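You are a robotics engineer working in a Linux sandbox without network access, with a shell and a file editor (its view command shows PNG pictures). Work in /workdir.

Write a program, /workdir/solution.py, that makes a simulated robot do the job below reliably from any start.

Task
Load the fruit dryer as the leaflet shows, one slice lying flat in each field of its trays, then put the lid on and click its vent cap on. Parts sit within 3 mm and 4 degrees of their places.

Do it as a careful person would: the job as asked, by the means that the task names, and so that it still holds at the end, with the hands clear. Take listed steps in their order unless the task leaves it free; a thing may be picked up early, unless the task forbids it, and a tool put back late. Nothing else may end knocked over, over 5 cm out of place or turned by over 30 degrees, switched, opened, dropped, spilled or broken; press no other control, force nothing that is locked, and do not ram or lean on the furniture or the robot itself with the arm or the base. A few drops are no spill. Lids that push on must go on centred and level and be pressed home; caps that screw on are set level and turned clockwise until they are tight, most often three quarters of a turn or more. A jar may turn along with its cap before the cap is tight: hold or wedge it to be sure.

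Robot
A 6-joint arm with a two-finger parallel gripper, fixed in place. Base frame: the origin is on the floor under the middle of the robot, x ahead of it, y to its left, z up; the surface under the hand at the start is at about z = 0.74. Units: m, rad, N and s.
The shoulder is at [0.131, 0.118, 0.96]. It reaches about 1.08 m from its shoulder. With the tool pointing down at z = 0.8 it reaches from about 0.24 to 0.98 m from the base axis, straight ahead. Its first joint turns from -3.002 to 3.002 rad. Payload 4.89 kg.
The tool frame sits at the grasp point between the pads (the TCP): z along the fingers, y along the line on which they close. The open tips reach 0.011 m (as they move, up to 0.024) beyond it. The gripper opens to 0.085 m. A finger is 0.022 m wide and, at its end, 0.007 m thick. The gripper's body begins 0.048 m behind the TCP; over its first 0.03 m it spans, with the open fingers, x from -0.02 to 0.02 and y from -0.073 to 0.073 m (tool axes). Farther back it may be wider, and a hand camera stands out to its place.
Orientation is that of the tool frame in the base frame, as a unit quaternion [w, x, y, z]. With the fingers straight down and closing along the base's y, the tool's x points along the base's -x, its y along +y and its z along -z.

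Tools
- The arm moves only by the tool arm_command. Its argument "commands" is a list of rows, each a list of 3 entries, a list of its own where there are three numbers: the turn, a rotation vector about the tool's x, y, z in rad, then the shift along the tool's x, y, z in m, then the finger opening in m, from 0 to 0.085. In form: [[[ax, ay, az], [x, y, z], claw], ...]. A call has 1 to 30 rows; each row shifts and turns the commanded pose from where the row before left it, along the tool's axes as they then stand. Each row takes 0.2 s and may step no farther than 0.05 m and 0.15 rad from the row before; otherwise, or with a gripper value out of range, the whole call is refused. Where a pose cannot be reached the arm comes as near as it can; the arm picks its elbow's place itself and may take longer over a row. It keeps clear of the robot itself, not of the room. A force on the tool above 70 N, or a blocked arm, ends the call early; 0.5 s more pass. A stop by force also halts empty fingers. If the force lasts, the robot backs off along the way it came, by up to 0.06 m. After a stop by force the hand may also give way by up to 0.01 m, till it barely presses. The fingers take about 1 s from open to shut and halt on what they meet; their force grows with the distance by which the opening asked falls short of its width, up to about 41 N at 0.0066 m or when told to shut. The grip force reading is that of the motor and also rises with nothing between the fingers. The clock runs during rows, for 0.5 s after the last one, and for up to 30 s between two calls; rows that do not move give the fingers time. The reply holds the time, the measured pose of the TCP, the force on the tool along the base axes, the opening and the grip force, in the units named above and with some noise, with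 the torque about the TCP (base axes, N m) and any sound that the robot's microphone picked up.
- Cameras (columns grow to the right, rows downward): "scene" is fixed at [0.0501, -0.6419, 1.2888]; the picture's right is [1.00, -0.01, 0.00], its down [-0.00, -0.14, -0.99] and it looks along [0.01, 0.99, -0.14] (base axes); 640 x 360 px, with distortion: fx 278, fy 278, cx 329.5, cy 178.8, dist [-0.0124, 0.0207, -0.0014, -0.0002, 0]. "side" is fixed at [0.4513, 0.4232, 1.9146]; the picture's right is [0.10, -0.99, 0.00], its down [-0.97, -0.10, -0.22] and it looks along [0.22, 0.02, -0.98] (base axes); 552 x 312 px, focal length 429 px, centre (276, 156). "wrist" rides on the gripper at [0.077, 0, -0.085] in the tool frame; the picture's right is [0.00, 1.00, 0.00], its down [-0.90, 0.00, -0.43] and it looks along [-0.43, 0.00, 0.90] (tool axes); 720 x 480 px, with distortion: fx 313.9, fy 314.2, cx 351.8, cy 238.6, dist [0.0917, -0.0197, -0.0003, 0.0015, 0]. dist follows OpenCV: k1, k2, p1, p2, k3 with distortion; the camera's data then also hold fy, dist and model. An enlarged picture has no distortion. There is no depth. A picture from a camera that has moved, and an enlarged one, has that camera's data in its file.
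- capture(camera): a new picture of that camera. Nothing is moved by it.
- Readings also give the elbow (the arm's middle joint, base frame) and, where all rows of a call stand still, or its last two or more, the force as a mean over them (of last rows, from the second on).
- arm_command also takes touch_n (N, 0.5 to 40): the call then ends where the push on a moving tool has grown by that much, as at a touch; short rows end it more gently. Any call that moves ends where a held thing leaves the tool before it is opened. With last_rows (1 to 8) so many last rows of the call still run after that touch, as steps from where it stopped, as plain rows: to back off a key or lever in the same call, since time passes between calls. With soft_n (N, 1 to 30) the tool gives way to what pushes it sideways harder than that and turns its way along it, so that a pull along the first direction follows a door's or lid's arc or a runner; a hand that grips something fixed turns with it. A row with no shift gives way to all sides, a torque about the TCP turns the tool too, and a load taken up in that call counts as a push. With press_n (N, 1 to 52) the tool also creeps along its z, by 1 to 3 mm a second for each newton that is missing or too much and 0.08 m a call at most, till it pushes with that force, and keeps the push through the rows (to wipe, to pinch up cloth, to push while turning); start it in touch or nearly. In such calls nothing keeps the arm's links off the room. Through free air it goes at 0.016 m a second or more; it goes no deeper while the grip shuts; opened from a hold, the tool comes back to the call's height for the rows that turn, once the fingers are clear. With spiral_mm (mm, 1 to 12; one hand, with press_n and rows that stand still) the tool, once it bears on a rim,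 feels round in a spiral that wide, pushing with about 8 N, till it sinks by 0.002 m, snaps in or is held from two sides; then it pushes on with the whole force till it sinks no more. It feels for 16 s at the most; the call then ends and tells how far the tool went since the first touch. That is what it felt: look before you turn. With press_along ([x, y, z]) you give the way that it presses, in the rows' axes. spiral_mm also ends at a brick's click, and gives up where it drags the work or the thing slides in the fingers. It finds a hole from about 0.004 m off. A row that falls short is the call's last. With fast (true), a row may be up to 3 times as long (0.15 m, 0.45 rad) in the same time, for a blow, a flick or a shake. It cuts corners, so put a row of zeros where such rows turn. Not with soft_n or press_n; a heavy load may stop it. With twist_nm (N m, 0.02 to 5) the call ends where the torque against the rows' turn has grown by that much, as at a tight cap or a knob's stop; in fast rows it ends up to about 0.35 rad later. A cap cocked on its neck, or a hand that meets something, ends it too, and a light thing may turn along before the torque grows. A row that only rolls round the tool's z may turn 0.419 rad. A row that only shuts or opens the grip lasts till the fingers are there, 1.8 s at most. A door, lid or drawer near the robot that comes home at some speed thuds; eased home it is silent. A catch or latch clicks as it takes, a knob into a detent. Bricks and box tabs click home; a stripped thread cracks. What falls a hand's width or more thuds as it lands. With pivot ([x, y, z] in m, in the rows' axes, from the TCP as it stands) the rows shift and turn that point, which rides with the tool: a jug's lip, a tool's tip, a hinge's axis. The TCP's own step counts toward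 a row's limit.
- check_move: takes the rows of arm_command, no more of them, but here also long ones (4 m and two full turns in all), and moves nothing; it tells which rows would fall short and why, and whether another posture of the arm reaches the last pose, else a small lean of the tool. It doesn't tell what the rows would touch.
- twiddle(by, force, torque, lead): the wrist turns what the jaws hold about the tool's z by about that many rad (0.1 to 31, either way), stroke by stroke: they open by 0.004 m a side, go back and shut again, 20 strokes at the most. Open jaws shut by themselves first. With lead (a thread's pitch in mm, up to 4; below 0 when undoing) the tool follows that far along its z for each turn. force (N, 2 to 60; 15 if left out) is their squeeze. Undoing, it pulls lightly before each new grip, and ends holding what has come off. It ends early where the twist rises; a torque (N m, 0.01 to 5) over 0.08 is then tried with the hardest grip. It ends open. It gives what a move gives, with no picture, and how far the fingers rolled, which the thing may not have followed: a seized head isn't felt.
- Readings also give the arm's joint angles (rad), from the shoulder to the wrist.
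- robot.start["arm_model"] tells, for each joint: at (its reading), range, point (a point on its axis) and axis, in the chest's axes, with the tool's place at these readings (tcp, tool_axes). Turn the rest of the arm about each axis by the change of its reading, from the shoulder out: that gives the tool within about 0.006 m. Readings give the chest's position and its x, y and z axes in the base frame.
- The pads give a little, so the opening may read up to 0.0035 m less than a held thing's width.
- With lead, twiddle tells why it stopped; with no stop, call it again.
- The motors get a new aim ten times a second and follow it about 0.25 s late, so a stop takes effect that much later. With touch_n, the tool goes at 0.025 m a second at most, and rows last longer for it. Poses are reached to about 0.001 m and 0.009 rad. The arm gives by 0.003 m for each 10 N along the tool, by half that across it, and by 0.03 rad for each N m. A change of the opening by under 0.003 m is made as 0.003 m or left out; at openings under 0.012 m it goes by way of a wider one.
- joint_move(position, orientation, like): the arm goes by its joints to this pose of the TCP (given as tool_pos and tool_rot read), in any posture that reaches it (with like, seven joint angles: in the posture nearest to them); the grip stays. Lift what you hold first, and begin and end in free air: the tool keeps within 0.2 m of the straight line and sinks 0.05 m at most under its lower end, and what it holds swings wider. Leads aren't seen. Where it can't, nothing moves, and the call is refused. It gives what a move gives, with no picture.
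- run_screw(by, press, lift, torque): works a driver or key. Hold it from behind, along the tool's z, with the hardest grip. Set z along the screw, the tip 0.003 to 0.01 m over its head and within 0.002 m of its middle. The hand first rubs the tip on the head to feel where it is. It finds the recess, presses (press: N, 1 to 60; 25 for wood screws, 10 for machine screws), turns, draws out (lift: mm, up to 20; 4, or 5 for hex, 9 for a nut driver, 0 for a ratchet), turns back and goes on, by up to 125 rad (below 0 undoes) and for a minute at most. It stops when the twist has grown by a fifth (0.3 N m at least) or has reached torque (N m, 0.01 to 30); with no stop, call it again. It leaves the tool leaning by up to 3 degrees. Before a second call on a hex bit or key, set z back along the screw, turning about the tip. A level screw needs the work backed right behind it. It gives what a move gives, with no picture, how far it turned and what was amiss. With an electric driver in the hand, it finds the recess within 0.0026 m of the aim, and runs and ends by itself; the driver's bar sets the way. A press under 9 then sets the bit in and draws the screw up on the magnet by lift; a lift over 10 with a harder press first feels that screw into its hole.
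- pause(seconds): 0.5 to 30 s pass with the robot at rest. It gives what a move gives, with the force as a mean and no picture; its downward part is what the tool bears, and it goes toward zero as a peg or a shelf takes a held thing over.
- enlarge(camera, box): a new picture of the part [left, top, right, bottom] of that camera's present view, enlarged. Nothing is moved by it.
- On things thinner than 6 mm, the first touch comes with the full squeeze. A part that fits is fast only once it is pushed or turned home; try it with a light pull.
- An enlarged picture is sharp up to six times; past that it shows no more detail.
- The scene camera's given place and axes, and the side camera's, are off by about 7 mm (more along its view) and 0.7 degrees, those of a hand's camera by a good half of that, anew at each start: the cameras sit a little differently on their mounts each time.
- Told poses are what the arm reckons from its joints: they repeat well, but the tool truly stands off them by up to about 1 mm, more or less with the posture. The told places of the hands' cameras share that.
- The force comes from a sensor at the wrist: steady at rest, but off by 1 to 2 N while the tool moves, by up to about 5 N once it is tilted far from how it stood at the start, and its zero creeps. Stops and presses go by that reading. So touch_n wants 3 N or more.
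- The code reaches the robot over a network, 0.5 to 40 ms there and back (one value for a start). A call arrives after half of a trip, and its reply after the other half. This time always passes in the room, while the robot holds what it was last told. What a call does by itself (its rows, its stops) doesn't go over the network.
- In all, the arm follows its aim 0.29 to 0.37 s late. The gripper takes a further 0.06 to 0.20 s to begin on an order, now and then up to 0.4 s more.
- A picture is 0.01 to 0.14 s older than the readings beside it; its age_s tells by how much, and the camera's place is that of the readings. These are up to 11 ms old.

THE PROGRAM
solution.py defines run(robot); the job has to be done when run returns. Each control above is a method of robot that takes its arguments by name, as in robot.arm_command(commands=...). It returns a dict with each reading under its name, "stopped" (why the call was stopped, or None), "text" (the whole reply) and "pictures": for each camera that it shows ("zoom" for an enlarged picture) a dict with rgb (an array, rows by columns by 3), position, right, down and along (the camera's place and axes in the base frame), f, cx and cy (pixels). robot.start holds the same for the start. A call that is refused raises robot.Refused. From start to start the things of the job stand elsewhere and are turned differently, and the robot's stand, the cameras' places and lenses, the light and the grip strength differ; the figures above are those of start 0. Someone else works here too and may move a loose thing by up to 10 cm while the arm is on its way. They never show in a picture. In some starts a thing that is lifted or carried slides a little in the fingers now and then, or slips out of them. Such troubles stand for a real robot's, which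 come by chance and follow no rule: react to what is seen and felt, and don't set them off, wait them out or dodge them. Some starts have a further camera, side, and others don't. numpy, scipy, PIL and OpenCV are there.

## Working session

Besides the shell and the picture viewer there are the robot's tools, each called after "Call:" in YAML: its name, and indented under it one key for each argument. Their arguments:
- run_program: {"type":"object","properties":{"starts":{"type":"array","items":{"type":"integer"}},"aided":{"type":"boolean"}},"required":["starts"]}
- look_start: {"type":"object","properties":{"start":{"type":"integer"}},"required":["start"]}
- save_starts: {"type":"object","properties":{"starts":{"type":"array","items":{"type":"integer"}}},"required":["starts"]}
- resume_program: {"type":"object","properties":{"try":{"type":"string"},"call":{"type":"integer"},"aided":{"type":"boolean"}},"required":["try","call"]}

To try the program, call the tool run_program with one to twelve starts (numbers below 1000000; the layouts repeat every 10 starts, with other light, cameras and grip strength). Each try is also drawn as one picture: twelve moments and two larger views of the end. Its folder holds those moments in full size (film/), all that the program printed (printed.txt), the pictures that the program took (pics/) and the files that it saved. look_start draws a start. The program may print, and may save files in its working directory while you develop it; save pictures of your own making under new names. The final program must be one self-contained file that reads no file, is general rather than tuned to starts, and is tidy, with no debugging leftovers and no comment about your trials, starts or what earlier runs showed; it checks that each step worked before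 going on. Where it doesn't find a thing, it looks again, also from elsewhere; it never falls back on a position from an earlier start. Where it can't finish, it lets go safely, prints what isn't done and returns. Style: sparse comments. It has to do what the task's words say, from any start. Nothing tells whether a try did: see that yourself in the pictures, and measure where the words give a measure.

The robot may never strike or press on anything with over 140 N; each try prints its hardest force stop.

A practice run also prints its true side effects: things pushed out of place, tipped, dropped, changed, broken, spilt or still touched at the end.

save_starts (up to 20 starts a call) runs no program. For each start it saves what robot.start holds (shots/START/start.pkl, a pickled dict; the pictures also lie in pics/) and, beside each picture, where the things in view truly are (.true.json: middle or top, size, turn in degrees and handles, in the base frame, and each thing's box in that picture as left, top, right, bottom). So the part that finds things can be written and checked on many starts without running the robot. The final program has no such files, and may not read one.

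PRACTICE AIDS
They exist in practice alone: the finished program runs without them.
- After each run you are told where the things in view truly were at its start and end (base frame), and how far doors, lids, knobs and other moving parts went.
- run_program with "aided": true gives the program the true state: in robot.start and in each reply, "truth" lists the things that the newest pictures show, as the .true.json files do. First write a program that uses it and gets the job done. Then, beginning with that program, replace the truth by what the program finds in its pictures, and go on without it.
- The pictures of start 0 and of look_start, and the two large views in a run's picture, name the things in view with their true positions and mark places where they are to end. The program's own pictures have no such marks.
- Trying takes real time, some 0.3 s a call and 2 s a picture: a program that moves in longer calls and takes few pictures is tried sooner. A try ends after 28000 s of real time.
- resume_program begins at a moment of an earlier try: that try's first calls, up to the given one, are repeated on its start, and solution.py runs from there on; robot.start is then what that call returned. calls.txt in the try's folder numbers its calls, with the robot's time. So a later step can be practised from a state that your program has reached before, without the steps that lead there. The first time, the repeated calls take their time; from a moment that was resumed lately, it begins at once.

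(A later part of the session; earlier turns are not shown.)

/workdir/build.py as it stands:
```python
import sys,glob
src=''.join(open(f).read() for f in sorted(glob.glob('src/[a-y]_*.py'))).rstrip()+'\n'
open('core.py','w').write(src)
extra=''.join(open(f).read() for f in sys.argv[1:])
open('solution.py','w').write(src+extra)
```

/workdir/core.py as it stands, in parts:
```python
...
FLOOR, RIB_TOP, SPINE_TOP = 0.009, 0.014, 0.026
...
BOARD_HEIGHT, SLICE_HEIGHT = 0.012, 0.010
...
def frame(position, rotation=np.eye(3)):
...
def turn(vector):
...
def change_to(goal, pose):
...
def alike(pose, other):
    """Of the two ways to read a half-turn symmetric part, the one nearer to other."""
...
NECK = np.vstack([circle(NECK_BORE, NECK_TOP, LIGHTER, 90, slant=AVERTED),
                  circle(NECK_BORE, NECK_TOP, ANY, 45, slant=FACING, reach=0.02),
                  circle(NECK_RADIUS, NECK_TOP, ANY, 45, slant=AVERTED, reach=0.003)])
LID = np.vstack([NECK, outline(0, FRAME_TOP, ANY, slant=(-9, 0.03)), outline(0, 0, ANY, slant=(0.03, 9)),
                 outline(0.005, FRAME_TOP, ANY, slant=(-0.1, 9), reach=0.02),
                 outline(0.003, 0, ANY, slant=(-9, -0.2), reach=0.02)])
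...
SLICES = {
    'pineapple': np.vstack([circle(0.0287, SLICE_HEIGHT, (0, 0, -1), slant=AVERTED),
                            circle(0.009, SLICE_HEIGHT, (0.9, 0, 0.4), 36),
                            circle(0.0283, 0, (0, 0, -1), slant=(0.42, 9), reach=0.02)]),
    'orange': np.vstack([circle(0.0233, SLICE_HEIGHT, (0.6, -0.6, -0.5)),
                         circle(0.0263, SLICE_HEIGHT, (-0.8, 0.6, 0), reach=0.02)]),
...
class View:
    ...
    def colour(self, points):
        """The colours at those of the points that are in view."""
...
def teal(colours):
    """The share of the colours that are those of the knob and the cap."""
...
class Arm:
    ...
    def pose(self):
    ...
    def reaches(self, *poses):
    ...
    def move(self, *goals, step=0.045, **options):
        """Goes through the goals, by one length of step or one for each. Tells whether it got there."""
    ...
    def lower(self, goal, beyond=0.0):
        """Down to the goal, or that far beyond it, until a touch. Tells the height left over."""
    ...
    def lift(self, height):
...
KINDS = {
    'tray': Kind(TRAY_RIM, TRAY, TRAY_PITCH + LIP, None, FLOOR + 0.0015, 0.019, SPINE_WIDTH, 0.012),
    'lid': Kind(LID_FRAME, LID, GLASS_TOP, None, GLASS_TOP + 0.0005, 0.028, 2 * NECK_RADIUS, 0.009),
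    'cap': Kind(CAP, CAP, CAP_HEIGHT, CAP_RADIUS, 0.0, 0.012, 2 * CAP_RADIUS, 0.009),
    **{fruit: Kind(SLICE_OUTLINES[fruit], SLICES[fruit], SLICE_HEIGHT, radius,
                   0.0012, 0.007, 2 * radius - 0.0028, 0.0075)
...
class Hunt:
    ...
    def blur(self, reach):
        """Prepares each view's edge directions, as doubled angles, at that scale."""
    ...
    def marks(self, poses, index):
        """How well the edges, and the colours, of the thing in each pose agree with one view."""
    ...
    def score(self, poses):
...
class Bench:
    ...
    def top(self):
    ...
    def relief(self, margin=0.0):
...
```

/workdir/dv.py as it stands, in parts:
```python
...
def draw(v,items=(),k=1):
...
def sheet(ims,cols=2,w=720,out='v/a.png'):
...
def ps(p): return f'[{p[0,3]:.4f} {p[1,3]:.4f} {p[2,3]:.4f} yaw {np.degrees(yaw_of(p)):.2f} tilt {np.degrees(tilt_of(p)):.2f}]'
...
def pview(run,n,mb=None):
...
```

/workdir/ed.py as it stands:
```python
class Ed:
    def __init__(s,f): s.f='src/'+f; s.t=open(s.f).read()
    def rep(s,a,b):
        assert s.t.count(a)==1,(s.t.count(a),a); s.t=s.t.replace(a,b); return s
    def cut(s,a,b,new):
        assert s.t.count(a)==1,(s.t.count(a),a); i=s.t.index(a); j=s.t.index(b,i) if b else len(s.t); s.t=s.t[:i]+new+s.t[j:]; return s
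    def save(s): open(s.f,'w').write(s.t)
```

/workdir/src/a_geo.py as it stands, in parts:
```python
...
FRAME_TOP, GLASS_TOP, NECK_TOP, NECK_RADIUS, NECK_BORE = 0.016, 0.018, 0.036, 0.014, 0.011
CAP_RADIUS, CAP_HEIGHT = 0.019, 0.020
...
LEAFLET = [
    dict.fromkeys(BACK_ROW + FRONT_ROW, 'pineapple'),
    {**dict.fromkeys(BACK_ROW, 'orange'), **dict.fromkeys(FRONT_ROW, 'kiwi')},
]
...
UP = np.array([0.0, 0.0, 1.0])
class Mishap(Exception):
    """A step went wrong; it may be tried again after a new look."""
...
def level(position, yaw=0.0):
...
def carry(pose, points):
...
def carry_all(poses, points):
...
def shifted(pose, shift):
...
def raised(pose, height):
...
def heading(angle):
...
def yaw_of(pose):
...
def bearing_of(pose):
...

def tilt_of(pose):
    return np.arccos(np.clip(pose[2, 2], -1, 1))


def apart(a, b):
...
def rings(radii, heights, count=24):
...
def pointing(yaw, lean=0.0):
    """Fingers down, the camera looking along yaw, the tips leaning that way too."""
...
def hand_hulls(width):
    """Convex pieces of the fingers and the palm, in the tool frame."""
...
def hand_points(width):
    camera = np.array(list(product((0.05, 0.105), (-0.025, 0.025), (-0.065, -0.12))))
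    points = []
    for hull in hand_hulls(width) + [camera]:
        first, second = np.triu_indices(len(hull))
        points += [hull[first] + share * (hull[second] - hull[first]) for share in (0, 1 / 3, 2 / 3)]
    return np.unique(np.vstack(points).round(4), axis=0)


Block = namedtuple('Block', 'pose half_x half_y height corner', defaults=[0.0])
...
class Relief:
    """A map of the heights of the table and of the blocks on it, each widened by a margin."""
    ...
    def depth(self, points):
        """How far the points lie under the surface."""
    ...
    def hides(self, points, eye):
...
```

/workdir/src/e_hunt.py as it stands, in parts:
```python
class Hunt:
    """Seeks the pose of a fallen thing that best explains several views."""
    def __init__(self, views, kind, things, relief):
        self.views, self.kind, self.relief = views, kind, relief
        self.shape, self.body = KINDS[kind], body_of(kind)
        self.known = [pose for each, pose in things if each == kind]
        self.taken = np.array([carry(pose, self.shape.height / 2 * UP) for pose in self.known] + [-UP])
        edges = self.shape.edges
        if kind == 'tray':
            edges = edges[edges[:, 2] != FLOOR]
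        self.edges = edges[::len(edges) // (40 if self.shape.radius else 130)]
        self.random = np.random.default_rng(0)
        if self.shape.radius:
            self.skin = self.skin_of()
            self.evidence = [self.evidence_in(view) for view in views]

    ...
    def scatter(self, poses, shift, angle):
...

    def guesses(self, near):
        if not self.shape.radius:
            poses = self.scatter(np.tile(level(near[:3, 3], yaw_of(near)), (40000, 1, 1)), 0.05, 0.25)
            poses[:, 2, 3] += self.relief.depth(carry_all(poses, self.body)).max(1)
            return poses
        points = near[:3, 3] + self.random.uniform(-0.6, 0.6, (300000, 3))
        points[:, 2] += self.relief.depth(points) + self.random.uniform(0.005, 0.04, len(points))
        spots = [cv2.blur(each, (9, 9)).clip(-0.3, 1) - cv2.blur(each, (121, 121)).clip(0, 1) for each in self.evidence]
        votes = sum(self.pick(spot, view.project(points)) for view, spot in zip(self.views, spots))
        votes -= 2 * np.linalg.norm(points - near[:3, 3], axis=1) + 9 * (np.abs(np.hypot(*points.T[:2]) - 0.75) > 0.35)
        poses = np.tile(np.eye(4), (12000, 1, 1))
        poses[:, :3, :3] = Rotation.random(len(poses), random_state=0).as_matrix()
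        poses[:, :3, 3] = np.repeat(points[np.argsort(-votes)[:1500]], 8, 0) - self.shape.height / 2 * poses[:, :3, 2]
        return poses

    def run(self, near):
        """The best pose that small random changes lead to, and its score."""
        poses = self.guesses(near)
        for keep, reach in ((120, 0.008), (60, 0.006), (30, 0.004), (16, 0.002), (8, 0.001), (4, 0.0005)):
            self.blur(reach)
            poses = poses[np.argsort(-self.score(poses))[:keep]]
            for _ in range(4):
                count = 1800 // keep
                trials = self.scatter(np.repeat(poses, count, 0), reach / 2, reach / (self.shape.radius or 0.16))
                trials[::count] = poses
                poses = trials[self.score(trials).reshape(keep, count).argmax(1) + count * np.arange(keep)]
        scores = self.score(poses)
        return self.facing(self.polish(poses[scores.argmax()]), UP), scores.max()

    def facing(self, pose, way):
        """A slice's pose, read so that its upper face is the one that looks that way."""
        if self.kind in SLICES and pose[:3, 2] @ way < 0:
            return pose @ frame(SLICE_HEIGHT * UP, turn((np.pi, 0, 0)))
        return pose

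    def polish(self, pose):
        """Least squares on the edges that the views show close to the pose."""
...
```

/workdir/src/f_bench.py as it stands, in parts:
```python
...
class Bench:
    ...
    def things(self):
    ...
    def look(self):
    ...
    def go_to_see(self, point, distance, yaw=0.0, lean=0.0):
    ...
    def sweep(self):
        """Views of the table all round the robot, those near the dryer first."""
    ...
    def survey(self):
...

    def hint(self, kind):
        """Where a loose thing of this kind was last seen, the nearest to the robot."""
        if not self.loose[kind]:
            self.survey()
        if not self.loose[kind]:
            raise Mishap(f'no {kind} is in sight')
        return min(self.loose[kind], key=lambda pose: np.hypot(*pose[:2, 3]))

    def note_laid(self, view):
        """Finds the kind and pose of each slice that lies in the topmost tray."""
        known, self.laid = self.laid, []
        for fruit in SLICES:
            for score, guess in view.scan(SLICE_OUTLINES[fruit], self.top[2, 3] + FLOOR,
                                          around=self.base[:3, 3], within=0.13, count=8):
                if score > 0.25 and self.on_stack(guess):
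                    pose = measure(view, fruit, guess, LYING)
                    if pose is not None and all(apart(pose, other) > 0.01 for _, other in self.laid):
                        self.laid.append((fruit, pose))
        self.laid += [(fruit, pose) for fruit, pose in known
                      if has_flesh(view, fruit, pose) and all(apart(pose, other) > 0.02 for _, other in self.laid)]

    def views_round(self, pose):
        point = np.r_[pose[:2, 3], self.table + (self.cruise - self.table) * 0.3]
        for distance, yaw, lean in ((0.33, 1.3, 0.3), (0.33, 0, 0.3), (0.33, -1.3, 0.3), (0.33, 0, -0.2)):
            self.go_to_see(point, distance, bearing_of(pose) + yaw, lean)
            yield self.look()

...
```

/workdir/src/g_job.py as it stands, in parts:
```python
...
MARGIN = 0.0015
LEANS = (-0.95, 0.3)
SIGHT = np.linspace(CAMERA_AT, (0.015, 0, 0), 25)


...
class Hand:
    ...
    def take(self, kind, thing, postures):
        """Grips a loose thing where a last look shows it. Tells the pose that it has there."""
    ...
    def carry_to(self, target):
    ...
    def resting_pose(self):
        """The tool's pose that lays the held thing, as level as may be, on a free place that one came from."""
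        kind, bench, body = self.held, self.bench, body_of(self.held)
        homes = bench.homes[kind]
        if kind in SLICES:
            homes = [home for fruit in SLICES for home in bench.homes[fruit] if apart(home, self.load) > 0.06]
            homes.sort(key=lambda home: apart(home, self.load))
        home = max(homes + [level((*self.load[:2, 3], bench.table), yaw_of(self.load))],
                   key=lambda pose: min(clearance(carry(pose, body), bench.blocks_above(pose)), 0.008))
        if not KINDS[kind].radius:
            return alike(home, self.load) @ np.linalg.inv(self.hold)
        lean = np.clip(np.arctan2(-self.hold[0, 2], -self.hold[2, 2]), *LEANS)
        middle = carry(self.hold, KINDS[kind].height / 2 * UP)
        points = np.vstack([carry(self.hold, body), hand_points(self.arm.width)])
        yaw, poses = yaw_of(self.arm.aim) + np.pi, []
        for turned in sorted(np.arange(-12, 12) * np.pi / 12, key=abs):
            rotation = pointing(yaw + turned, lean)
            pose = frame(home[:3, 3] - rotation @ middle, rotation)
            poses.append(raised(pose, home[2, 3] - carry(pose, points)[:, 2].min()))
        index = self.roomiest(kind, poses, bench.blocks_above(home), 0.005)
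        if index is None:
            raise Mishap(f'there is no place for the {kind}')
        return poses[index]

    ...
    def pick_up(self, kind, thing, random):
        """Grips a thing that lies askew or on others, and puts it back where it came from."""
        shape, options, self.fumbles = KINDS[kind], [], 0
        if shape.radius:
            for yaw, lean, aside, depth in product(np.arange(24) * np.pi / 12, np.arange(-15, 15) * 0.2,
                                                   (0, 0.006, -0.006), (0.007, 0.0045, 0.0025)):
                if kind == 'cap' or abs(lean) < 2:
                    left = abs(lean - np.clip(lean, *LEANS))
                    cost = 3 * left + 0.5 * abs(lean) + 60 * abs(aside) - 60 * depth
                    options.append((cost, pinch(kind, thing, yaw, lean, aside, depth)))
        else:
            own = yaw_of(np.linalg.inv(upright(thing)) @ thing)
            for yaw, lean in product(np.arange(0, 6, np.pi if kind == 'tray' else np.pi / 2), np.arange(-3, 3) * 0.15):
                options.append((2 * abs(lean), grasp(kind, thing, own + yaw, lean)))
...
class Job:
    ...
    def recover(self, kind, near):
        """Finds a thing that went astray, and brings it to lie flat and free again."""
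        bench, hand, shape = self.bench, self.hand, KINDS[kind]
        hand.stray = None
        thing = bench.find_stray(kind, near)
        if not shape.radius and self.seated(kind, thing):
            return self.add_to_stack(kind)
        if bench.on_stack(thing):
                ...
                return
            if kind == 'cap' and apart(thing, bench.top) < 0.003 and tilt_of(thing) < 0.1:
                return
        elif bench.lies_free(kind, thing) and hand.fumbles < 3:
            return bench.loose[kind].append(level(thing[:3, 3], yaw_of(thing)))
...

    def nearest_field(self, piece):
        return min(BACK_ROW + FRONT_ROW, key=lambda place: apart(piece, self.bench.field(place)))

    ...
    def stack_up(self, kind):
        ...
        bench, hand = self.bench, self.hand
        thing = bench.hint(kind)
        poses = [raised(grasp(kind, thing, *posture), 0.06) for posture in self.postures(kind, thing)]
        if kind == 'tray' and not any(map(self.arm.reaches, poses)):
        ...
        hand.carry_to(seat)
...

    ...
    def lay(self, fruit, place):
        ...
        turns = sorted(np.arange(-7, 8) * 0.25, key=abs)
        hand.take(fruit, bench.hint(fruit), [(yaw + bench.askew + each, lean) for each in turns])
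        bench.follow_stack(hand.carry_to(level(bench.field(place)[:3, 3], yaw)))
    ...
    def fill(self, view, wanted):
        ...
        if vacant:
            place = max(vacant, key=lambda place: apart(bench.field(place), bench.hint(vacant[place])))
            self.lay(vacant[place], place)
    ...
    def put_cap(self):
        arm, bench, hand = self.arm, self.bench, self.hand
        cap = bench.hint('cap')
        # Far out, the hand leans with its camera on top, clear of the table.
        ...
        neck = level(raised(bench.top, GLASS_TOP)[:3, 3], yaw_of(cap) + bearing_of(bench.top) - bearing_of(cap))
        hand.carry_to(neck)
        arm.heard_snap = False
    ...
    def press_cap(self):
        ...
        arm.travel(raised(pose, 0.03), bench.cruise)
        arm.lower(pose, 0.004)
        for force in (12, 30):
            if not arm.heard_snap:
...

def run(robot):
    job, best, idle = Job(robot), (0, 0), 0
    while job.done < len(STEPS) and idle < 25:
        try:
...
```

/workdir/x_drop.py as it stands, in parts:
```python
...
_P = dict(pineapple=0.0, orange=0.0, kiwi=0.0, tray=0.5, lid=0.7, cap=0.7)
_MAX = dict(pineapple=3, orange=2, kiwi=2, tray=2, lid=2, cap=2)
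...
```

```bash
cd /workdir; cat hh2.py; cat > e1.py <<'E'
from ed import Ed
e=Ed('a_geo.py')
e.rep("""    points = []
    for hull in hand_hulls(width) + [camera]:""","""    points = [rings([0.046], np.linspace(-0.078, -0.2, 8))]
    for hull in hand_hulls(width) + [camera]:""").save()
e=Ed('e_hunt.py')
e.rep("""    def guesses(self, near):
        if not self.shape.radius:
            poses = self.scatter(np.tile(level(near[:3, 3], yaw_of(near)), (40000, 1, 1)), 0.05, 0.25)
            poses[:, 2, 3] += self.relief.depth(carry_all(poses, self.body)).max(1)
            return poses
""","""    def let_down(self, poses):
        poses[:, 2, 3] += self.relief.depth(carry_all(poses, self.body)).max(1)
        return poses

    def settled(self, poses):
        \"\"\"The poses, tipped until they lie as low as they can.\"\"\"
        for angle in np.geomspace(0.4, 0.04, 24):
            trials = self.let_down(self.scatter(poses, 0, angle * (1 - UP)))
            poses = np.where(trials[:, 2:3, 3:] < poses[:, 2:3, 3:], trials, poses)
        return poses

    def guesses(self, near):
        if not self.shape.radius:
            poses = np.tile(level(near[:3, 3], yaw_of(near)), (30000, 1, 1))
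            return np.vstack([self.let_down(self.scatter(poses, 0.05, 0.25)),
                              self.settled(self.let_down(self.scatter(poses[:15000], 0.09, 0.25)))])
""").save()
E
python e1.py; python build.py; cat > t33.py <<'E'
from dv import *
import sys,os
def load(f):
    h=pickle.load(open(f,'rb')); d=os.path.dirname(f); run=d[5:8]+'/'+d[14:]
    views=[pview(run,n) for n in h['ns']]; t,b,m=h['blocks']
    return h,views,Hunt(views,h['kind'],h['things'],Relief(t,[Block(*x) for x in b],m))
if __name__=='__main__':
  for f in sys.argv[1:]:
    h,views,H=load(f); t=time.process_time(); p,s=H.run(h['near'])
    T=[(x['centre'],x['tilt']) for v in views[-1:] for x in v.truth or [] if h['kind'] in x['name']]
    print(f[5:],h['kind'],ps(p),round(s,2),T[:2],round(time.process_time()-t))
E
for f in runs/022_start6/h099.pkl runs/022_start7/h139.pkl runs/022_start7/h143.pkl runs/022_start7/h147.pkl runs/022_start7/h122.pkl runs/022_start0/h060.pkl; do python t33.py $f & done; wait
cat > t34.py <<'E'
from t33 import *
for f in sorted(glob.glob(f'runs/{sys.argv[1]}_start*/h*.pkl')):
    h=pickle.load(open(f,'rb'))
    if h['kind']!='cap': continue
    h,views,H=load(f); pose=h['found'][0]; out=[]
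    for view,(z,side) in product(views,((CAP_HEIGHT,1),(0,-1))):
        way=view.pose[:3,3]-pose[:3,3]; facing=side*pose[:3,2]@way/np.linalg.norm(way)
        inner,rim=(view.colour(carry(pose,rings(r,[z]))) for r in ((0.004,0.008,0.012),(0.017,)))
        if facing>0.2 and len(inner)>40 and not H.relief.hides(carry(pose,z*UP)[None],view.pose[:3,3])[0]: out.append(f'{side:+d} {facing:.2f} {np.median(inner[:,1])/np.median(rim[:,1]):.2f}')
    print(f[9:],ps(pose),out)
E
python t34.py 022
```

```text
from hh import *
for f in sys.argv[1:]:
    H,d,views=load_hunt('runs/'+f+'.pkl'); t=time.time(); p,sure=H.run(d['near'])
    m=np.mean([H.marks(p[None],i) for i in range(len(views))],axis=0)[:,0]
    print(f,d['kind'],ps(p),round(sure,2),m.round(2),versus(H,views,p),round(time.time()-t))
022_start0/h060.pkl tray [0.6509 0.6308 0.7882 yaw 81.72 tilt 28.25] 0.6 [([0.77, 0.449, 0.814], 0), ([0.644, 0.633, 0.804], 28)] 24
022_start6/h099.pkl lid [0.7795 0.4608 0.8547 yaw 91.23 tilt 0.56] 0.4 [([0.63, 0.472, 0.811], 45)] 25
022_start7/h122.pkl lid [0.5992 0.4526 0.7630 yaw 87.77 tilt 16.15] 0.56 [([0.595, 0.453, 0.78], 16)] 25
022_start7/h139.pkl lid [0.6444 0.4494 0.8013 yaw 94.06 tilt 47.62] 0.38 [([0.632, 0.448, 0.813], 48)] 25
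022_start7/h147.pkl lid [0.7613 0.4558 0.8505 yaw 88.73 tilt 0.69] 0.32 [([0.632, 0.448, 0.813], 48)] 25
022_start7/h143.pkl lid [0.7628 0.4580 0.8549 yaw 89.23 tilt 0.96] 0.35 [([0.632, 0.448, 0.813], 48)] 26
start0/h152.pkl [0.6482 0.6777 0.7398 yaw -84.91 tilt 2.04] ['+1 0.92 0.93', '+1 0.93 0.90', '+1 0.54 0.88', '+1 0.97 0.95']
start0/h160.pkl [0.6851 0.6085 0.7397 yaw -53.34 tilt 2.90] ['+1 0.85 1.00', '+1 0.91 0.91', '+1 0.96 0.93', '+1 0.97 0.95']
start0/h165.pkl [0.6854 0.6083 0.7394 yaw 143.39 tilt 3.54] ['+1 0.93 0.90', '+1 0.93 0.94', '+1 0.98 0.91']
start0/h170.pkl [0.6848 0.6086 0.7403 yaw -78.13 tilt 2.68] ['+1 0.91 0.97', '+1 0.93 0.92', '+1 0.56 0.94', '+1 0.98 0.90']
start0/h176.pkl [0.6847 0.6084 0.7402 yaw 69.86 tilt 2.96] ['+1 0.92 0.90', '+1 0.93 0.91', '+1 0.56 0.92', '+1 0.98 0.91']
start0/h180.pkl [0.6848 0.6082 0.7402 yaw -69.87 tilt 2.27] ['+1 0.91 0.86', '+1 0.93 0.91', '+1 0.56 0.91', '+1 0.98 0.95']
start0/h186.pkl [0.6851 0.6085 0.7393 yaw 26.58 tilt 3.32] ['+1 0.91 0.94', '+1 0.93 0.89', '+1 0.92 0.91', '+1 0.98 0.89']
start0/h192.pkl [0.6851 0.6086 0.7396 yaw -21.55 tilt 3.79] ['+1 0.93 0.91', '+1 0.93 0.94', '+1 0.98 0.93']
start0/h198.pkl [0.6849 0.6085 0.7396 yaw -77.79 tilt 2.37] ['+1 0.91 0.87', '+1 0.93 0.91', '+1 0.56 0.86', '+1 0.98 0.89']
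start0/h202.pkl [0.6850 0.6087 0.7395 yaw -91.07 tilt 3.40] ['+1 0.91 0.96', '+1 0.93 0.91', '+1 0.92 0.93', '+1 0.98 0.91']
start4/h124.pkl [0.6454 0.7031 0.7414 yaw 164.12 tilt 3.93] ['+1 0.83 0.92', '+1 0.91 0.94', '+1 0.90 0.87', '+1 0.95 0.90']
start4/h132.pkl [0.6742 0.6415 0.7416 yaw -45.76 tilt 4.18] ['+1 0.93 0.94', '+1 0.94 0.93', '+1 0.55 0.88', '+1 0.98 0.92']
start9/h112.pkl [0.6054 0.7983 0.7416 yaw -135.09 tilt 7.03] ['+1 0.49 0.97', '+1 0.87 0.33', '+1 0.97 0.38', '+1 0.90 0.34']
start9/h116.pkl [0.6056 0.7971 0.7422 yaw -15.08 tilt 3.19] ['+1 0.55 0.29', '+1 0.93 0.37', '+1 0.76 0.26', '+1 0.93 0.35']
start9/h124.pkl [0.6641 0.6717 0.7423 yaw 23.97 tilt 2.77] ['+1 0.64 1.17', '+1 0.91 0.35', '+1 0.93 0.38', '+1 0.96 0.40']
start9/h132.pkl [0.7661 0.4580 0.8917 yaw -44.23 tilt 0.91] ['+1 0.78 0.26', '+1 0.79 0.34', '+1 0.78 0.28', '+1 0.94 0.36']
```

```bash
cd /workdir; cat > t35.py <<'E'
from t33 import *
ims=[]
for f,c,t,y in (('runs/022_start6/h099.pkl',(0.63,0.472,0.811),45,-89),('runs/022_start7/h143.pkl',(0.632,0.448,0.813),48,-86)):
    h,views,H=load(f); R=turn([0,-np.radians(t),0])@turn(np.radians(y)*UP); P=frame(np.array(c)-0.018*R[:,2],R)
    G=H.guesses(h['near']); d=np.array([np.abs(change_to(alike(g,P),P)*[1,1,1,.1,.1,.1]).max() for g in G[30000:]]); H.blur(0.008); S=H.score(G); i=30000+np.argsort(d)[:5]
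    print('nearest guesses',np.sort(d)[:5],S[i],'120th',np.sort(S)[-120])
    H.guesses=lambda near:H.scatter(np.tile(P,(500,1,1)),0.002,0.02)
    p,s=H.run(P); print(ps(p),s,[H.marks(p[None],i)[0].round(2) for i in range(4)]); H.blur(0.008); print(H.score(p[None]))
    ims+=[draw(v,[(LID,p)]) for v in views[1:4:2]]
sheet(ims,2,640)
E
python t35.py
```

```text
nearest guesses [0.0108 0.0117 0.0119 0.0119 0.0122] [0.0941 0.143  0.1436 0.0572 0.0815] 120th 0.29381341005190376
[0.6460 0.4721 0.8020 yaw -88.77 tilt 44.16] 0.20951926651226568 [array([0.11]), array([0.25]), array([0.19]), array([0.2])]
[0.2331]
nearest guesses [0.0078 0.0086 0.009  0.0091 0.0102] [0.1461 0.1561 0.1598 0.1932 0.1586] 120th 0.2500822681266661
[0.6446 0.4494 0.8011 yaw -85.93 tilt 47.70] 0.22659820793652852 [array([0.1]), array([0.33]), array([0.32]), array([0.21])]
[0.2255]
```

View /workdir/v/a.png

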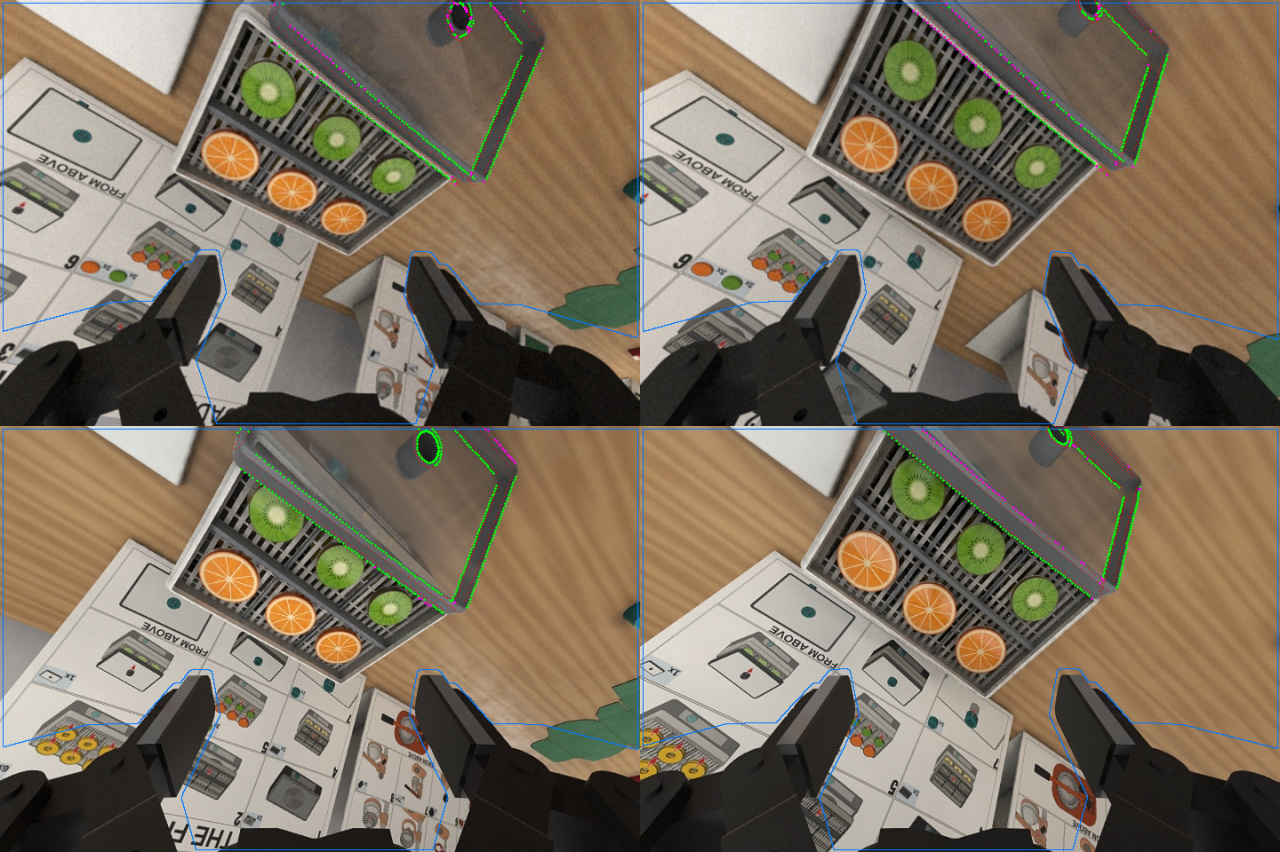

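```bash
cd /workdir; cat > e1.py <<'E'
from ed import Ed
e=Ed('e_hunt.py')
e.rep("""            edges = edges[edges[:, 2] != FLOOR]
""","""            edges = edges[edges[:, 2] != FLOOR]
        if kind == 'lid':
            # Only its neck tells the lid from the rim of a tray.
            edges = np.vstack([NECK] * 6 + [edges])
""")
e.rep("""        return self.facing(self.polish(poses[scores.argmax()]), UP), scores.max()
""","""        pose = self.polish(poses[scores.argmax()])
        if self.kind == 'cap' and self.hollow_on_top(pose):
            pose = self.polish(self.flipped(pose))
        return self.facing(pose, UP), scores.max()

    def flipped(self, pose):
        return pose @ frame(self.shape.height * UP, turn((np.pi, 0, 0)))

    def hollow_on_top(self, pose):
        \"\"\"Whether the cap is dark within its rim at the end that the pose takes for its top.\"\"\"
        votes = 0
        for view, (side, reading) in product(self.views, ((1, pose), (-1, self.flipped(pose)))):
            face, camera = carry(reading, CAP_HEIGHT * UP[None]), view.pose[:3, 3]
            inner, rim = (view.colour(carry(reading, rings(radii, [CAP_HEIGHT])))
                          for radii in ((0.004, 0.008, 0.012), (0.017,)))
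            if teal(rim) > 0.4 and len(inner) > 40 and not self.relief.hides(face, camera).any():
                squareness = (camera - face[0]) @ reading[:3, 2] / np.linalg.norm(camera - face)
                votes += side * max(squareness - 0.1, 0) * (0.65 - np.median(inner[:, 1]) / np.median(rim[:, 1]))
        return votes > 0
""")
e.rep("""        if self.kind in SLICES and pose[:3, 2] @ way < 0:
            return pose @ frame(SLICE_HEIGHT * UP, turn((np.pi, 0, 0)))
        return pose
""","""        return self.flipped(pose) if self.kind in SLICES and pose[:3, 2] @ way < 0 else pose
""")
e.save()
E
python e1.py; python build.py; nproc; ls runs/022_start6/h099.pkl runs/022_start7/h1{39,43,47,22,26}.pkl runs/022_start9/h{087,095,112,116,124,132}.pkl runs/022_start0/h{127,152,160}.pkl | xargs -P 8 -n 1 python t33.py
```

```text
2
022_start0/h160.pkl cap [0.6851 0.6085 0.7397 yaw -53.34 tilt 2.90] 1.23 [] 11
022_start0/h152.pkl cap [0.6482 0.6777 0.7398 yaw -84.91 tilt 2.04] 1.66 [] 11
022_start7/h143.pkl lid [0.7556 0.4753 0.8787 yaw 87.77 tilt 14.91] 0.26 [([0.632, 0.448, 0.813], 48)] 23
022_start7/h139.pkl lid [0.6441 0.4495 0.8005 yaw 90.45 tilt 46.36] 0.4 [([0.632, 0.448, 0.813], 48)] 23
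022_start7/h122.pkl lid [0.5992 0.4526 0.7630 yaw 87.77 tilt 16.15] 0.69 [([0.595, 0.453, 0.78], 16)] 24
022_start7/h126.pkl lid [0.5649 0.4526 0.7403 yaw 89.08 tilt 0.14] 0.77 [([0.566, 0.453, 0.758], 0)] 24
022_start0/h127.pkl lid [0.6018 0.4361 0.7622 yaw 86.31 tilt 15.86] 0.67 [([0.597, 0.436, 0.78], 16)] 24
022_start6/h099.pkl lid [0.9627 0.5192 0.7558 yaw 112.31 tilt 14.28] 0.32 [([0.63, 0.472, 0.811], 45)] 24
022_start9/h087.pkl lid [0.5659 0.4417 0.7410 yaw 82.89 tilt 0.06] 0.75 [([0.566, 0.44, 0.758], 0)] 23
022_start9/h116.pkl cap [0.6050 0.7962 0.7622 yaw -15.08 tilt 176.81] 1.61 [] 11
022_start9/h124.pkl cap [0.6632 0.6714 0.7622 yaw 23.97 tilt 177.23] 1.12 [] 11
022_start9/h112.pkl cap [0.6054 0.7959 0.7615 yaw -135.09 tilt 172.97] 0.96 [] 11
022_start9/h132.pkl cap [0.7658 0.4579 0.9117 yaw -44.23 tilt 179.09] 1.71 [] 12
022_start7/h147.pkl lid [0.7628 0.4376 0.8864 yaw 96.48 tilt 15.81] 0.26 [([0.632, 0.448, 0.813], 48)] 24
022_start9/h095.pkl lid [0.7368 0.4561 0.8568 yaw 90.18 tilt 2.23] 0.64 [([0.736, 0.455, 0.874], 2)] 23
```

```bash
cd /workdir; cat > e1.py <<'E'
from ed import Ed
e=Ed('f_bench.py')
e.cut("    def hint(self, kind):","    def note_laid",'''    def hint(self, kind):
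        """Where a loose thing of this kind was last seen, the nearest to the robot; None if nowhere."""
        if not self.loose[kind]:
            self.survey()
        return min(self.loose[kind], key=range_of, default=None)

''')
e.cut("    def views_round(self, pose):",None,'''    def views_round(self, pose, distance):
        point = np.r_[pose[:2, 3], self.table + (self.cruise - self.table) * 0.3]
        for yaw, lean in ((1.3, 0.3), (0, 0.3), (-1.3, 0.3), (0, -0.2)):
            self.go_to_see(point, distance, bearing_of(pose) + yaw, lean)
            yield self.look()

    def find_stray(self, kind, near):
        """The pose, however it is tilted, of a thing that was lost near there."""
        def hunt(views, around):
            return Hunt(list(views), kind, self.things(), self.relief(-0.002)).run(around)

        distance, enough = (0.33, 0.5) if KINDS[kind].radius else (0.42, 0.42)
        for swept in (False, True):
            found, score = hunt(self.sweep() if swept else self.views_round(near, distance), near)
            if swept or score > 0.15 and apart(found, near) > 0.1:
                found, score = hunt(self.views_round(found, 0.33), found)
            if score > enough:
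                return found
        raise Mishap(f'the {kind} is not in sight')

''').save()
e=Ed('a_geo.py')
e.rep("""def tilt_of(pose):""","""def range_of(pose):
    return np.hypot(*pose[:2, 3])


def tilt_of(pose):""").save()
e=Ed('g_job.py')
e.rep("""            homes.sort(key=lambda home: apart(home, self.load))
""","""            homes.sort(key=lambda home: apart(home, self.load))
        if kind == 'cap':
            homes = sorted(bench.homes['tray'], key=range_of)
""")
e.rep("""        for turned in sorted(np.arange(-12, 12) * np.pi / 12, key=abs):
            rotation = pointing(yaw + turned, lean)""","""        for turned in TURNS:
            rotation = pointing(yaw + turned, lean)""")
e.rep("""LEANS = (-0.95, 0.3)
""","""LEANS = (-0.95, 0.3)
TURNS = np.array(sorted(np.arange(-12, 12) * np.pi / 12, key=abs))
""")
e.rep("product(np.arange(24) * np.pi / 12, np.arange(-15, 15) * 0.2,\n                                                   (0, 0.006, -0.006), (0.007, 0.0045, 0.0025)):",
      "product(TURNS, np.arange(-15, 15) * 0.2,\n                                                   (0, 0.006, -0.006), (0.007, 0.0045, 0.0025)):")
e.rep("""            if kind == 'cap' and apart(thing, bench.top) < 0.003 and tilt_of(thing) < 0.1:
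                return
""","""            off_neck = change_to(thing, raised(bench.top, GLASS_TOP))[:3]
            if kind == 'cap' and np.linalg.norm(off_neck) < 0.008 and tilt_of(thing) < 0.15:
                return
""")
e.rep("""    def nearest_field(self, piece):""","""    def next_loose(self, kind):
        thing = self.bench.hint(kind)
        if thing is None:
            aside = 0.08 * heading(self.random.uniform(0, 2 * np.pi))
            self.hand.stray = kind, shifted(self.bench.top, aside - 0.08 * heading(self.bench.facing()))
            raise Mishap(f'no {kind} is in sight')
        return thing

    def nearest_field(self, piece):""")
e.rep("thing = bench.hint(kind)\n        poses","thing = self.next_loose(kind)\n        poses")
e.rep("hand.take(fruit, bench.hint(fruit), [","hand.take(fruit, self.next_loose(fruit), [")
e.rep("bench.hint(vacant[place])","self.next_loose(vacant[place])")
e.cut("        cap = bench.hint('cap')","        hand.carry_to(neck)","""        cap = self.next_loose('cap')
        # Far out, the hand leans with its camera on top, clear of the table.
        postures = [(bearing_of(cap) + aside + np.pi * (lean > 0.3), -lean if lean > 0.3 else lean)
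                    for lean in np.arange(0, 1.15, 0.05) for aside in TURNS]
        cap = hand.take('cap', cap, postures)
        yaw = yaw_of(cap) + bearing_of(bench.top) - bearing_of(cap)
        necks = [level(raised(bench.top, GLASS_TOP)[:3, 3], yaw + turned) for turned in TURNS]
        neck = max(necks, key=lambda neck: arm.reaches(raised(neck @ np.linalg.inv(hand.hold), 0.05)))
""")
e.cut("        arm.lower(pose, 0.004)\n        for force","\n\ndef run(","""        if arm.lower(pose, 0.004) < 0.008:
            for force in (12, 30):
                if not arm.heard_snap:
                    arm.move(raised(arm.aim, -0.015), step=0.0008, touch_n=force)
        self.pressed = arm.heard_snap or arm.pose[2, 3] < pose[2, 3] + 0.002
        arm.lift(0.04)
        if not self.pressed:
            self.hand.stray = 'cap', raised(bench.top, GLASS_TOP)
            raise Mishap('the cap does not go home')
""").save()
E
python e1.py; cat > x_skip.py <<'E'
LEAFLET[:] = [{}, {}]
_P.update(tray=0.0, lid=0.9, cap=0.9); _MAX.update(lid=3, cap=3); _LATE = 0.45
E
python build.py dbg.py x_drop.py x_skip.py; python -c "import solution" ; rm -f log.txt
```

```text
(no output)
```

Call:
run_program:
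  starts: [6,7,9,12]
  aided: true

```text
start 6: the program ran to its end; ended at 1193 s after 562 calls; force stops 0; side effects: none; picture: runs/023_start6/film.png
truly, at the start (base frame, m): fruit dryer base middle [0.775, 0.456, 0.771], turned -89.0 degrees; drying tray middle [0.566, 0.722, 0.756], turned -89.0 degrees; pineapple ring middle [0.815, 0.261, 0.757], turned -90.0 degrees; pineapple ring middle [0.73, 0.178, 0.757], turned -23.0 degrees; pineapple ring middle [0.562, 0.096, 0.757], turned 44.0 degrees; pineapple ring middle [0.814, 0.093, 0.757], turned 111.0 degrees; pineapple ring middle [0.647, 0.263, 0.757], turned 178.0 degrees; pineapple ring middle [0.562, 0.18, 0.757], turned -115.0 degrees; drying tray middle [0.774, 0.714, 0.756], turned -89.0 degrees; orange slice middle [0.73, 0.094, 0.757], turned -90.0 degrees; orange slice middle [0.563, 0.264, 0.757], turned -23.0 degrees; orange slice middle [0.814, 0.177, 0.757], turned 44.0 degrees; kiwi slice middle [0.731, 0.262, 0.757], turned 111.0 degrees; kiwi slice middle [0.646, 0.095, 0.757], turned 178.0 degrees; kiwi slice middle [0.646, 0.179, 0.757], turned -115.0 degrees; dryer lid middle [0.579, 0.448, 0.758], turned -93.0 degrees
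truly, at the end (base frame, m): fruit dryer base middle [0.775, 0.456, 0.771], turned -89.0 degrees; drying tray middle [0.78, 0.457, 0.814], turned -89.0 degrees; pineapple ring middle [0.815, 0.261, 0.757], turned -90.0 degrees; pineapple ring middle [0.73, 0.178, 0.757], turned -23.0 degrees; pineapple ring middle [0.562, 0.096, 0.757], turned 44.0 degrees; pineapple ring middle [0.814, 0.093, 0.757], turned 111.0 degrees; pineapple ring middle [0.647, 0.263, 0.757], turned 178.0 degrees; pineapple ring middle [0.562, 0.18, 0.757], turned -115.0 degrees; drying tray middle [0.78, 0.457, 0.842], turned -89.0 degrees; orange slice middle [0.73, 0.094, 0.757], turned -90.0 degrees; orange slice middle [0.563, 0.264, 0.757], turned -23.0 degrees; orange slice middle [0.814, 0.177, 0.757], turned 44.0 degrees; kiwi slice middle [0.731, 0.262, 0.757], turned 111.0 degrees; kiwi slice middle [0.646, 0.095, 0.757], turned 178.0 degrees; kiwi slice middle [0.646, 0.179, 0.757], turned -115.0 degrees; dryer lid middle [0.781, 0.457, 0.872], turned -89.0 degrees
Looking again: the fingers met something above the tray
Looking again: the lid does not lie in the fingers as it should
Looking again: the lid does not lie in the fingers as it should
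Looking again: the lid does not lie in the fingers as it should
Looking again: the cap does not lie in the fingers as it should
Looking again: the fingers missed the cap
Looking again: the fingers missed the cap
Looking again: the fingers missed the cap
Looking again: the fingers missed the cap
Looking again: the fingers missed the cap
Looking again: the fingers missed the cap
Looking again: the fingers missed the cap
Looking again: the fingers missed the cap
Looking again: the fingers missed the cap
Looking again: the cap slipped out of the fingers
Looking again: the cap does not lie in the fingers as it should
Looking again: the cap does not lie in the fingers as it should
Not done: put the cap on, click the cap home
calls {'pic': 171, 'call': 562} real 2003 cpu 213

start 7: the program ran to its end; ended at 640 s after 308 calls; force stops 0; side effects: none; picture: runs/023_start7/film.png
truly, at the start (base frame, m): fruit dryer base middle [0.763, 0.455, 0.771], turned -92.0 degrees; drying tray middle [0.558, 0.717, 0.756], turned -93.0 degrees; pineapple ring middle [0.762, 0.255, 0.757], turned -87.0 degrees; pineapple ring middle [0.683, 0.167, 0.757], turned -20.0 degrees; pineapple ring middle [0.52, 0.073, 0.757], turned 47.0 degrees; pineapple ring middle [0.772, 0.088, 0.757], turned 114.0 degrees; pineapple ring middle [0.594, 0.246, 0.757], turned -179.0 degrees; pineapple ring middle [0.515, 0.157, 0.757], turned -112.0 degrees; drying tray middle [0.775, 0.72, 0.756], turned -89.0 degrees; orange slice middle [0.688, 0.083, 0.757], turned -87.0 degrees; orange slice middle [0.511, 0.241, 0.757], turned -20.0 degrees; orange slice middle [0.767, 0.172, 0.757], turned 47.0 degrees; kiwi slice middle [0.678, 0.251, 0.757], turned 114.0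 degrees; kiwi slice middle [0.604, 0.078, 0.757], turned -179.0 degrees; kiwi slice middle [0.599, 0.162, 0.757], turned -112.0 degrees; dryer lid middle [0.566, 0.454, 0.758], turned -91.0 degrees
truly, at the end (base frame, m): fruit dryer base middle [0.763, 0.455, 0.771], turned -92.0 degrees; drying tray middle [0.767, 0.455, 0.814], turned -92.0 degrees; pineapple ring middle [0.762, 0.255, 0.757], turned -87.0 degrees; pineapple ring middle [0.683, 0.167, 0.757], turned -20.0 degrees; pineapple ring middle [0.52, 0.073, 0.757], turned 47.0 degrees; pineapple ring middle [0.772, 0.088, 0.757], turned 114.0 degrees; pineapple ring middle [0.594, 0.246, 0.757], turned -179.0 degrees; pineapple ring middle [0.515, 0.157, 0.757], turned -112.0 degrees; drying tray middle [0.766, 0.455, 0.842], turned -92.0 degrees; orange slice middle [0.688, 0.083, 0.757], turned -87.0 degrees; orange slice middle [0.511, 0.241, 0.757], turned -20.0 degrees; orange slice middle [0.767, 0.172, 0.757], turned 47.0 degrees; kiwi slice middle [0.678, 0.251, 0.757], turned 114.0 degrees; kiwi slice middle [0.604, 0.078, 0.757], turned -179.0 degrees; kiwi slice middle [0.599, 0.162, 0.757], turned -112.0 degrees; dryer lid middle [0.766, 0.455, 0.872], turned -92.0 degrees
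Looking again: the lid does not lie in the fingers as it should
Looking again: the lid does not lie in the fingers as it should
Looking again: the cap does not lie in the fingers as it should
Looking again: the fingers met something above the cap
Looking again: the fingers met something above the cap
Looking again: the fingers met something above the cap
Looking again: the cap does not lie in the fingers as it should
Looking again: the cap does not lie in the fingers as it should
The dryer is loaded and closed.
calls {'pic': 105, 'call': 308} real 1151 cpu 101

start 9: the program ran to its end; ended at 448 s after 223 calls; force stops 0; side effects: none; picture: runs/023_start9/film.png
truly, at the start (base frame, m): fruit dryer base middle [0.763, 0.455, 0.771], turned -90.0 degrees; drying tray middle [0.555, 0.718, 0.756], turned -92.0 degrees; pineapple ring middle [0.777, 0.241, 0.757], turned -93.0 degrees; pineapple ring middle [0.689, 0.161, 0.757], turned -26.0 degrees; pineapple ring middle [0.517, 0.086, 0.757], turned 41.0 degrees; pineapple ring middle [0.768, 0.073, 0.757], turned 108.0 degrees; pineapple ring middle [0.609, 0.249, 0.757], turned 175.0 degrees; pineapple ring middle [0.521, 0.17, 0.757], turned -118.0 degrees; drying tray middle [0.767, 0.71, 0.756], turned -90.0 degrees; orange slice middle [0.684, 0.077, 0.757], turned -93.0 degrees; orange slice middle [0.525, 0.254, 0.757], turned -26.0 degrees; orange slice middle [0.773, 0.157, 0.757], turned 41.0 degrees; kiwi slice middle [0.693, 0.245, 0.757], turned 108.0 degrees; kiwi slice middle [0.6, 0.081, 0.757], turned 175.0 degrees; kiwi slice middle [0.605, 0.165, 0.757], turned -118.0 degrees; dryer lid middle [0.565, 0.439, 0.758], turned -97.0 degrees
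truly, at the end (base frame, m): fruit dryer base middle [0.763, 0.455, 0.771], turned -90.0 degrees; drying tray middle [0.768, 0.455, 0.814], turned -90.0 degrees; pineapple ring middle [0.777, 0.241, 0.757], turned -93.0 degrees; pineapple ring middle [0.689, 0.161, 0.757], turned -26.0 degrees; pineapple ring middle [0.517, 0.086, 0.757], turned 41.0 degrees; pineapple ring middle [0.768, 0.073, 0.757], turned 108.0 degrees; pineapple ring middle [0.609, 0.249, 0.757], turned 175.0 degrees; pineapple ring middle [0.521, 0.17, 0.757], turned -118.0 degrees; drying tray middle [0.769, 0.456, 0.842], turned -90.0 degrees; orange slice middle [0.684, 0.077, 0.757], turned -93.0 degrees; orange slice middle [0.525, 0.254, 0.757], turned -26.0 degrees; orange slice middle [0.773, 0.157, 0.757], turned 41.0 degrees; kiwi slice middle [0.693, 0.245, 0.757], turned 108.0 degrees; kiwi slice middle [0.6, 0.081, 0.757], turned 175.0 degrees; kiwi slice middle [0.605, 0.165, 0.757], turned -118.0 degrees; dryer lid middle [0.768, 0.456, 0.872], turned -90.0 degrees
Looking again: the lid does not lie in the fingers as it should
Looking again: the lid does not lie in the fingers as it should
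Looking again: the lid does not lie in the fingers as it should
Looking again: the fingers missed the lid
Looking again: the cap does not lie in the fingers as it should
The dryer is loaded and closed.
calls {'pic': 79, 'call': 223} real 809 cpu 89

start 12: the program ran to its end; ended at 726 s after 344 calls; force stops 0; side effects: none; picture: runs/023_start12/film.png
truly, at the start (base frame, m): fruit dryer base middle [0.765, 0.456, 0.771], turned -89.0 degrees; drying tray middle [0.565, 0.708, 0.756], turned -95.0 degrees; pineapple ring middle [0.797, 0.253, 0.757], turned -87.0 degrees; pineapple ring middle [0.718, 0.164, 0.757], turned -20.0 degrees; pineapple ring middle [0.556, 0.071, 0.757], turned 47.0 degrees; pineapple ring middle [0.807, 0.086, 0.757], turned 114.0 degrees; pineapple ring middle [0.629, 0.243, 0.757], turned -179.0 degrees; pineapple ring middle [0.55, 0.154, 0.757], turned -112.0 degrees; drying tray middle [0.782, 0.719, 0.756], turned -87.0 degrees; orange slice middle [0.723, 0.081, 0.757], turned -87.0 degrees; orange slice middle [0.545, 0.238, 0.757], turned -20.0 degrees; orange slice middle [0.802, 0.169, 0.757], turned 47.0 degrees; kiwi slice middle [0.713, 0.248, 0.757], turned 114.0 degrees; kiwi slice middle [0.639, 0.076, 0.757], turned -179.0 degrees; kiwi slice middle [0.634, 0.159, 0.757], turned -112.0 degrees; dryer lid middle [0.568, 0.44, 0.758], turned -90.0 degrees
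truly, at the end (base frame, m): fruit dryer base middle [0.765, 0.456, 0.771], turned -89.0 degrees; drying tray middle [0.769, 0.457, 0.814], turned -89.0 degrees; pineapple ring middle [0.797, 0.253, 0.757], turned -87.0 degrees; pineapple ring middle [0.718, 0.164, 0.757], turned -20.0 degrees; pineapple ring middle [0.556, 0.071, 0.757], turned 47.0 degrees; pineapple ring middle [0.807, 0.086, 0.757], turned 114.0 degrees; pineapple ring middle [0.629, 0.243, 0.757], turned -179.0 degrees; pineapple ring middle [0.55, 0.154, 0.757], turned -112.0 degrees; drying tray middle [0.769, 0.456, 0.842], turned -89.0 degrees; orange slice middle [0.723, 0.081, 0.757], turned -87.0 degrees; orange slice middle [0.545, 0.238, 0.757], turned -20.0 degrees; orange slice middle [0.802, 0.169, 0.757], turned 47.0 degrees; kiwi slice middle [0.713, 0.248, 0.757], turned 114.0 degrees; kiwi slice middle [0.639, 0.076, 0.757], turned -179.0 degrees; kiwi slice middle [0.634, 0.159, 0.757], turned -112.0 degrees; dryer lid middle [0.77, 0.457, 0.872], turned -89.0 degrees
Looking again: the lid does not lie in the fingers as it should
Looking again: the lid does not lie in the fingers as it should
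Looking again: the lid does not lie in the fingers as it should
Looking again: the cap does not lie in the fingers as it should
Looking again: the cap does not lie in the fingers as it should
Looking again: the cap does not lie in the fingers as it should
Looking again: the fingers met something above the cap
Looking again: the fingers met something above the cap
Looking again: the fingers met something above the cap
The dryer is loaded and closed.
calls {'pic': 120, 'call': 344} real 1336 cpu 130
```

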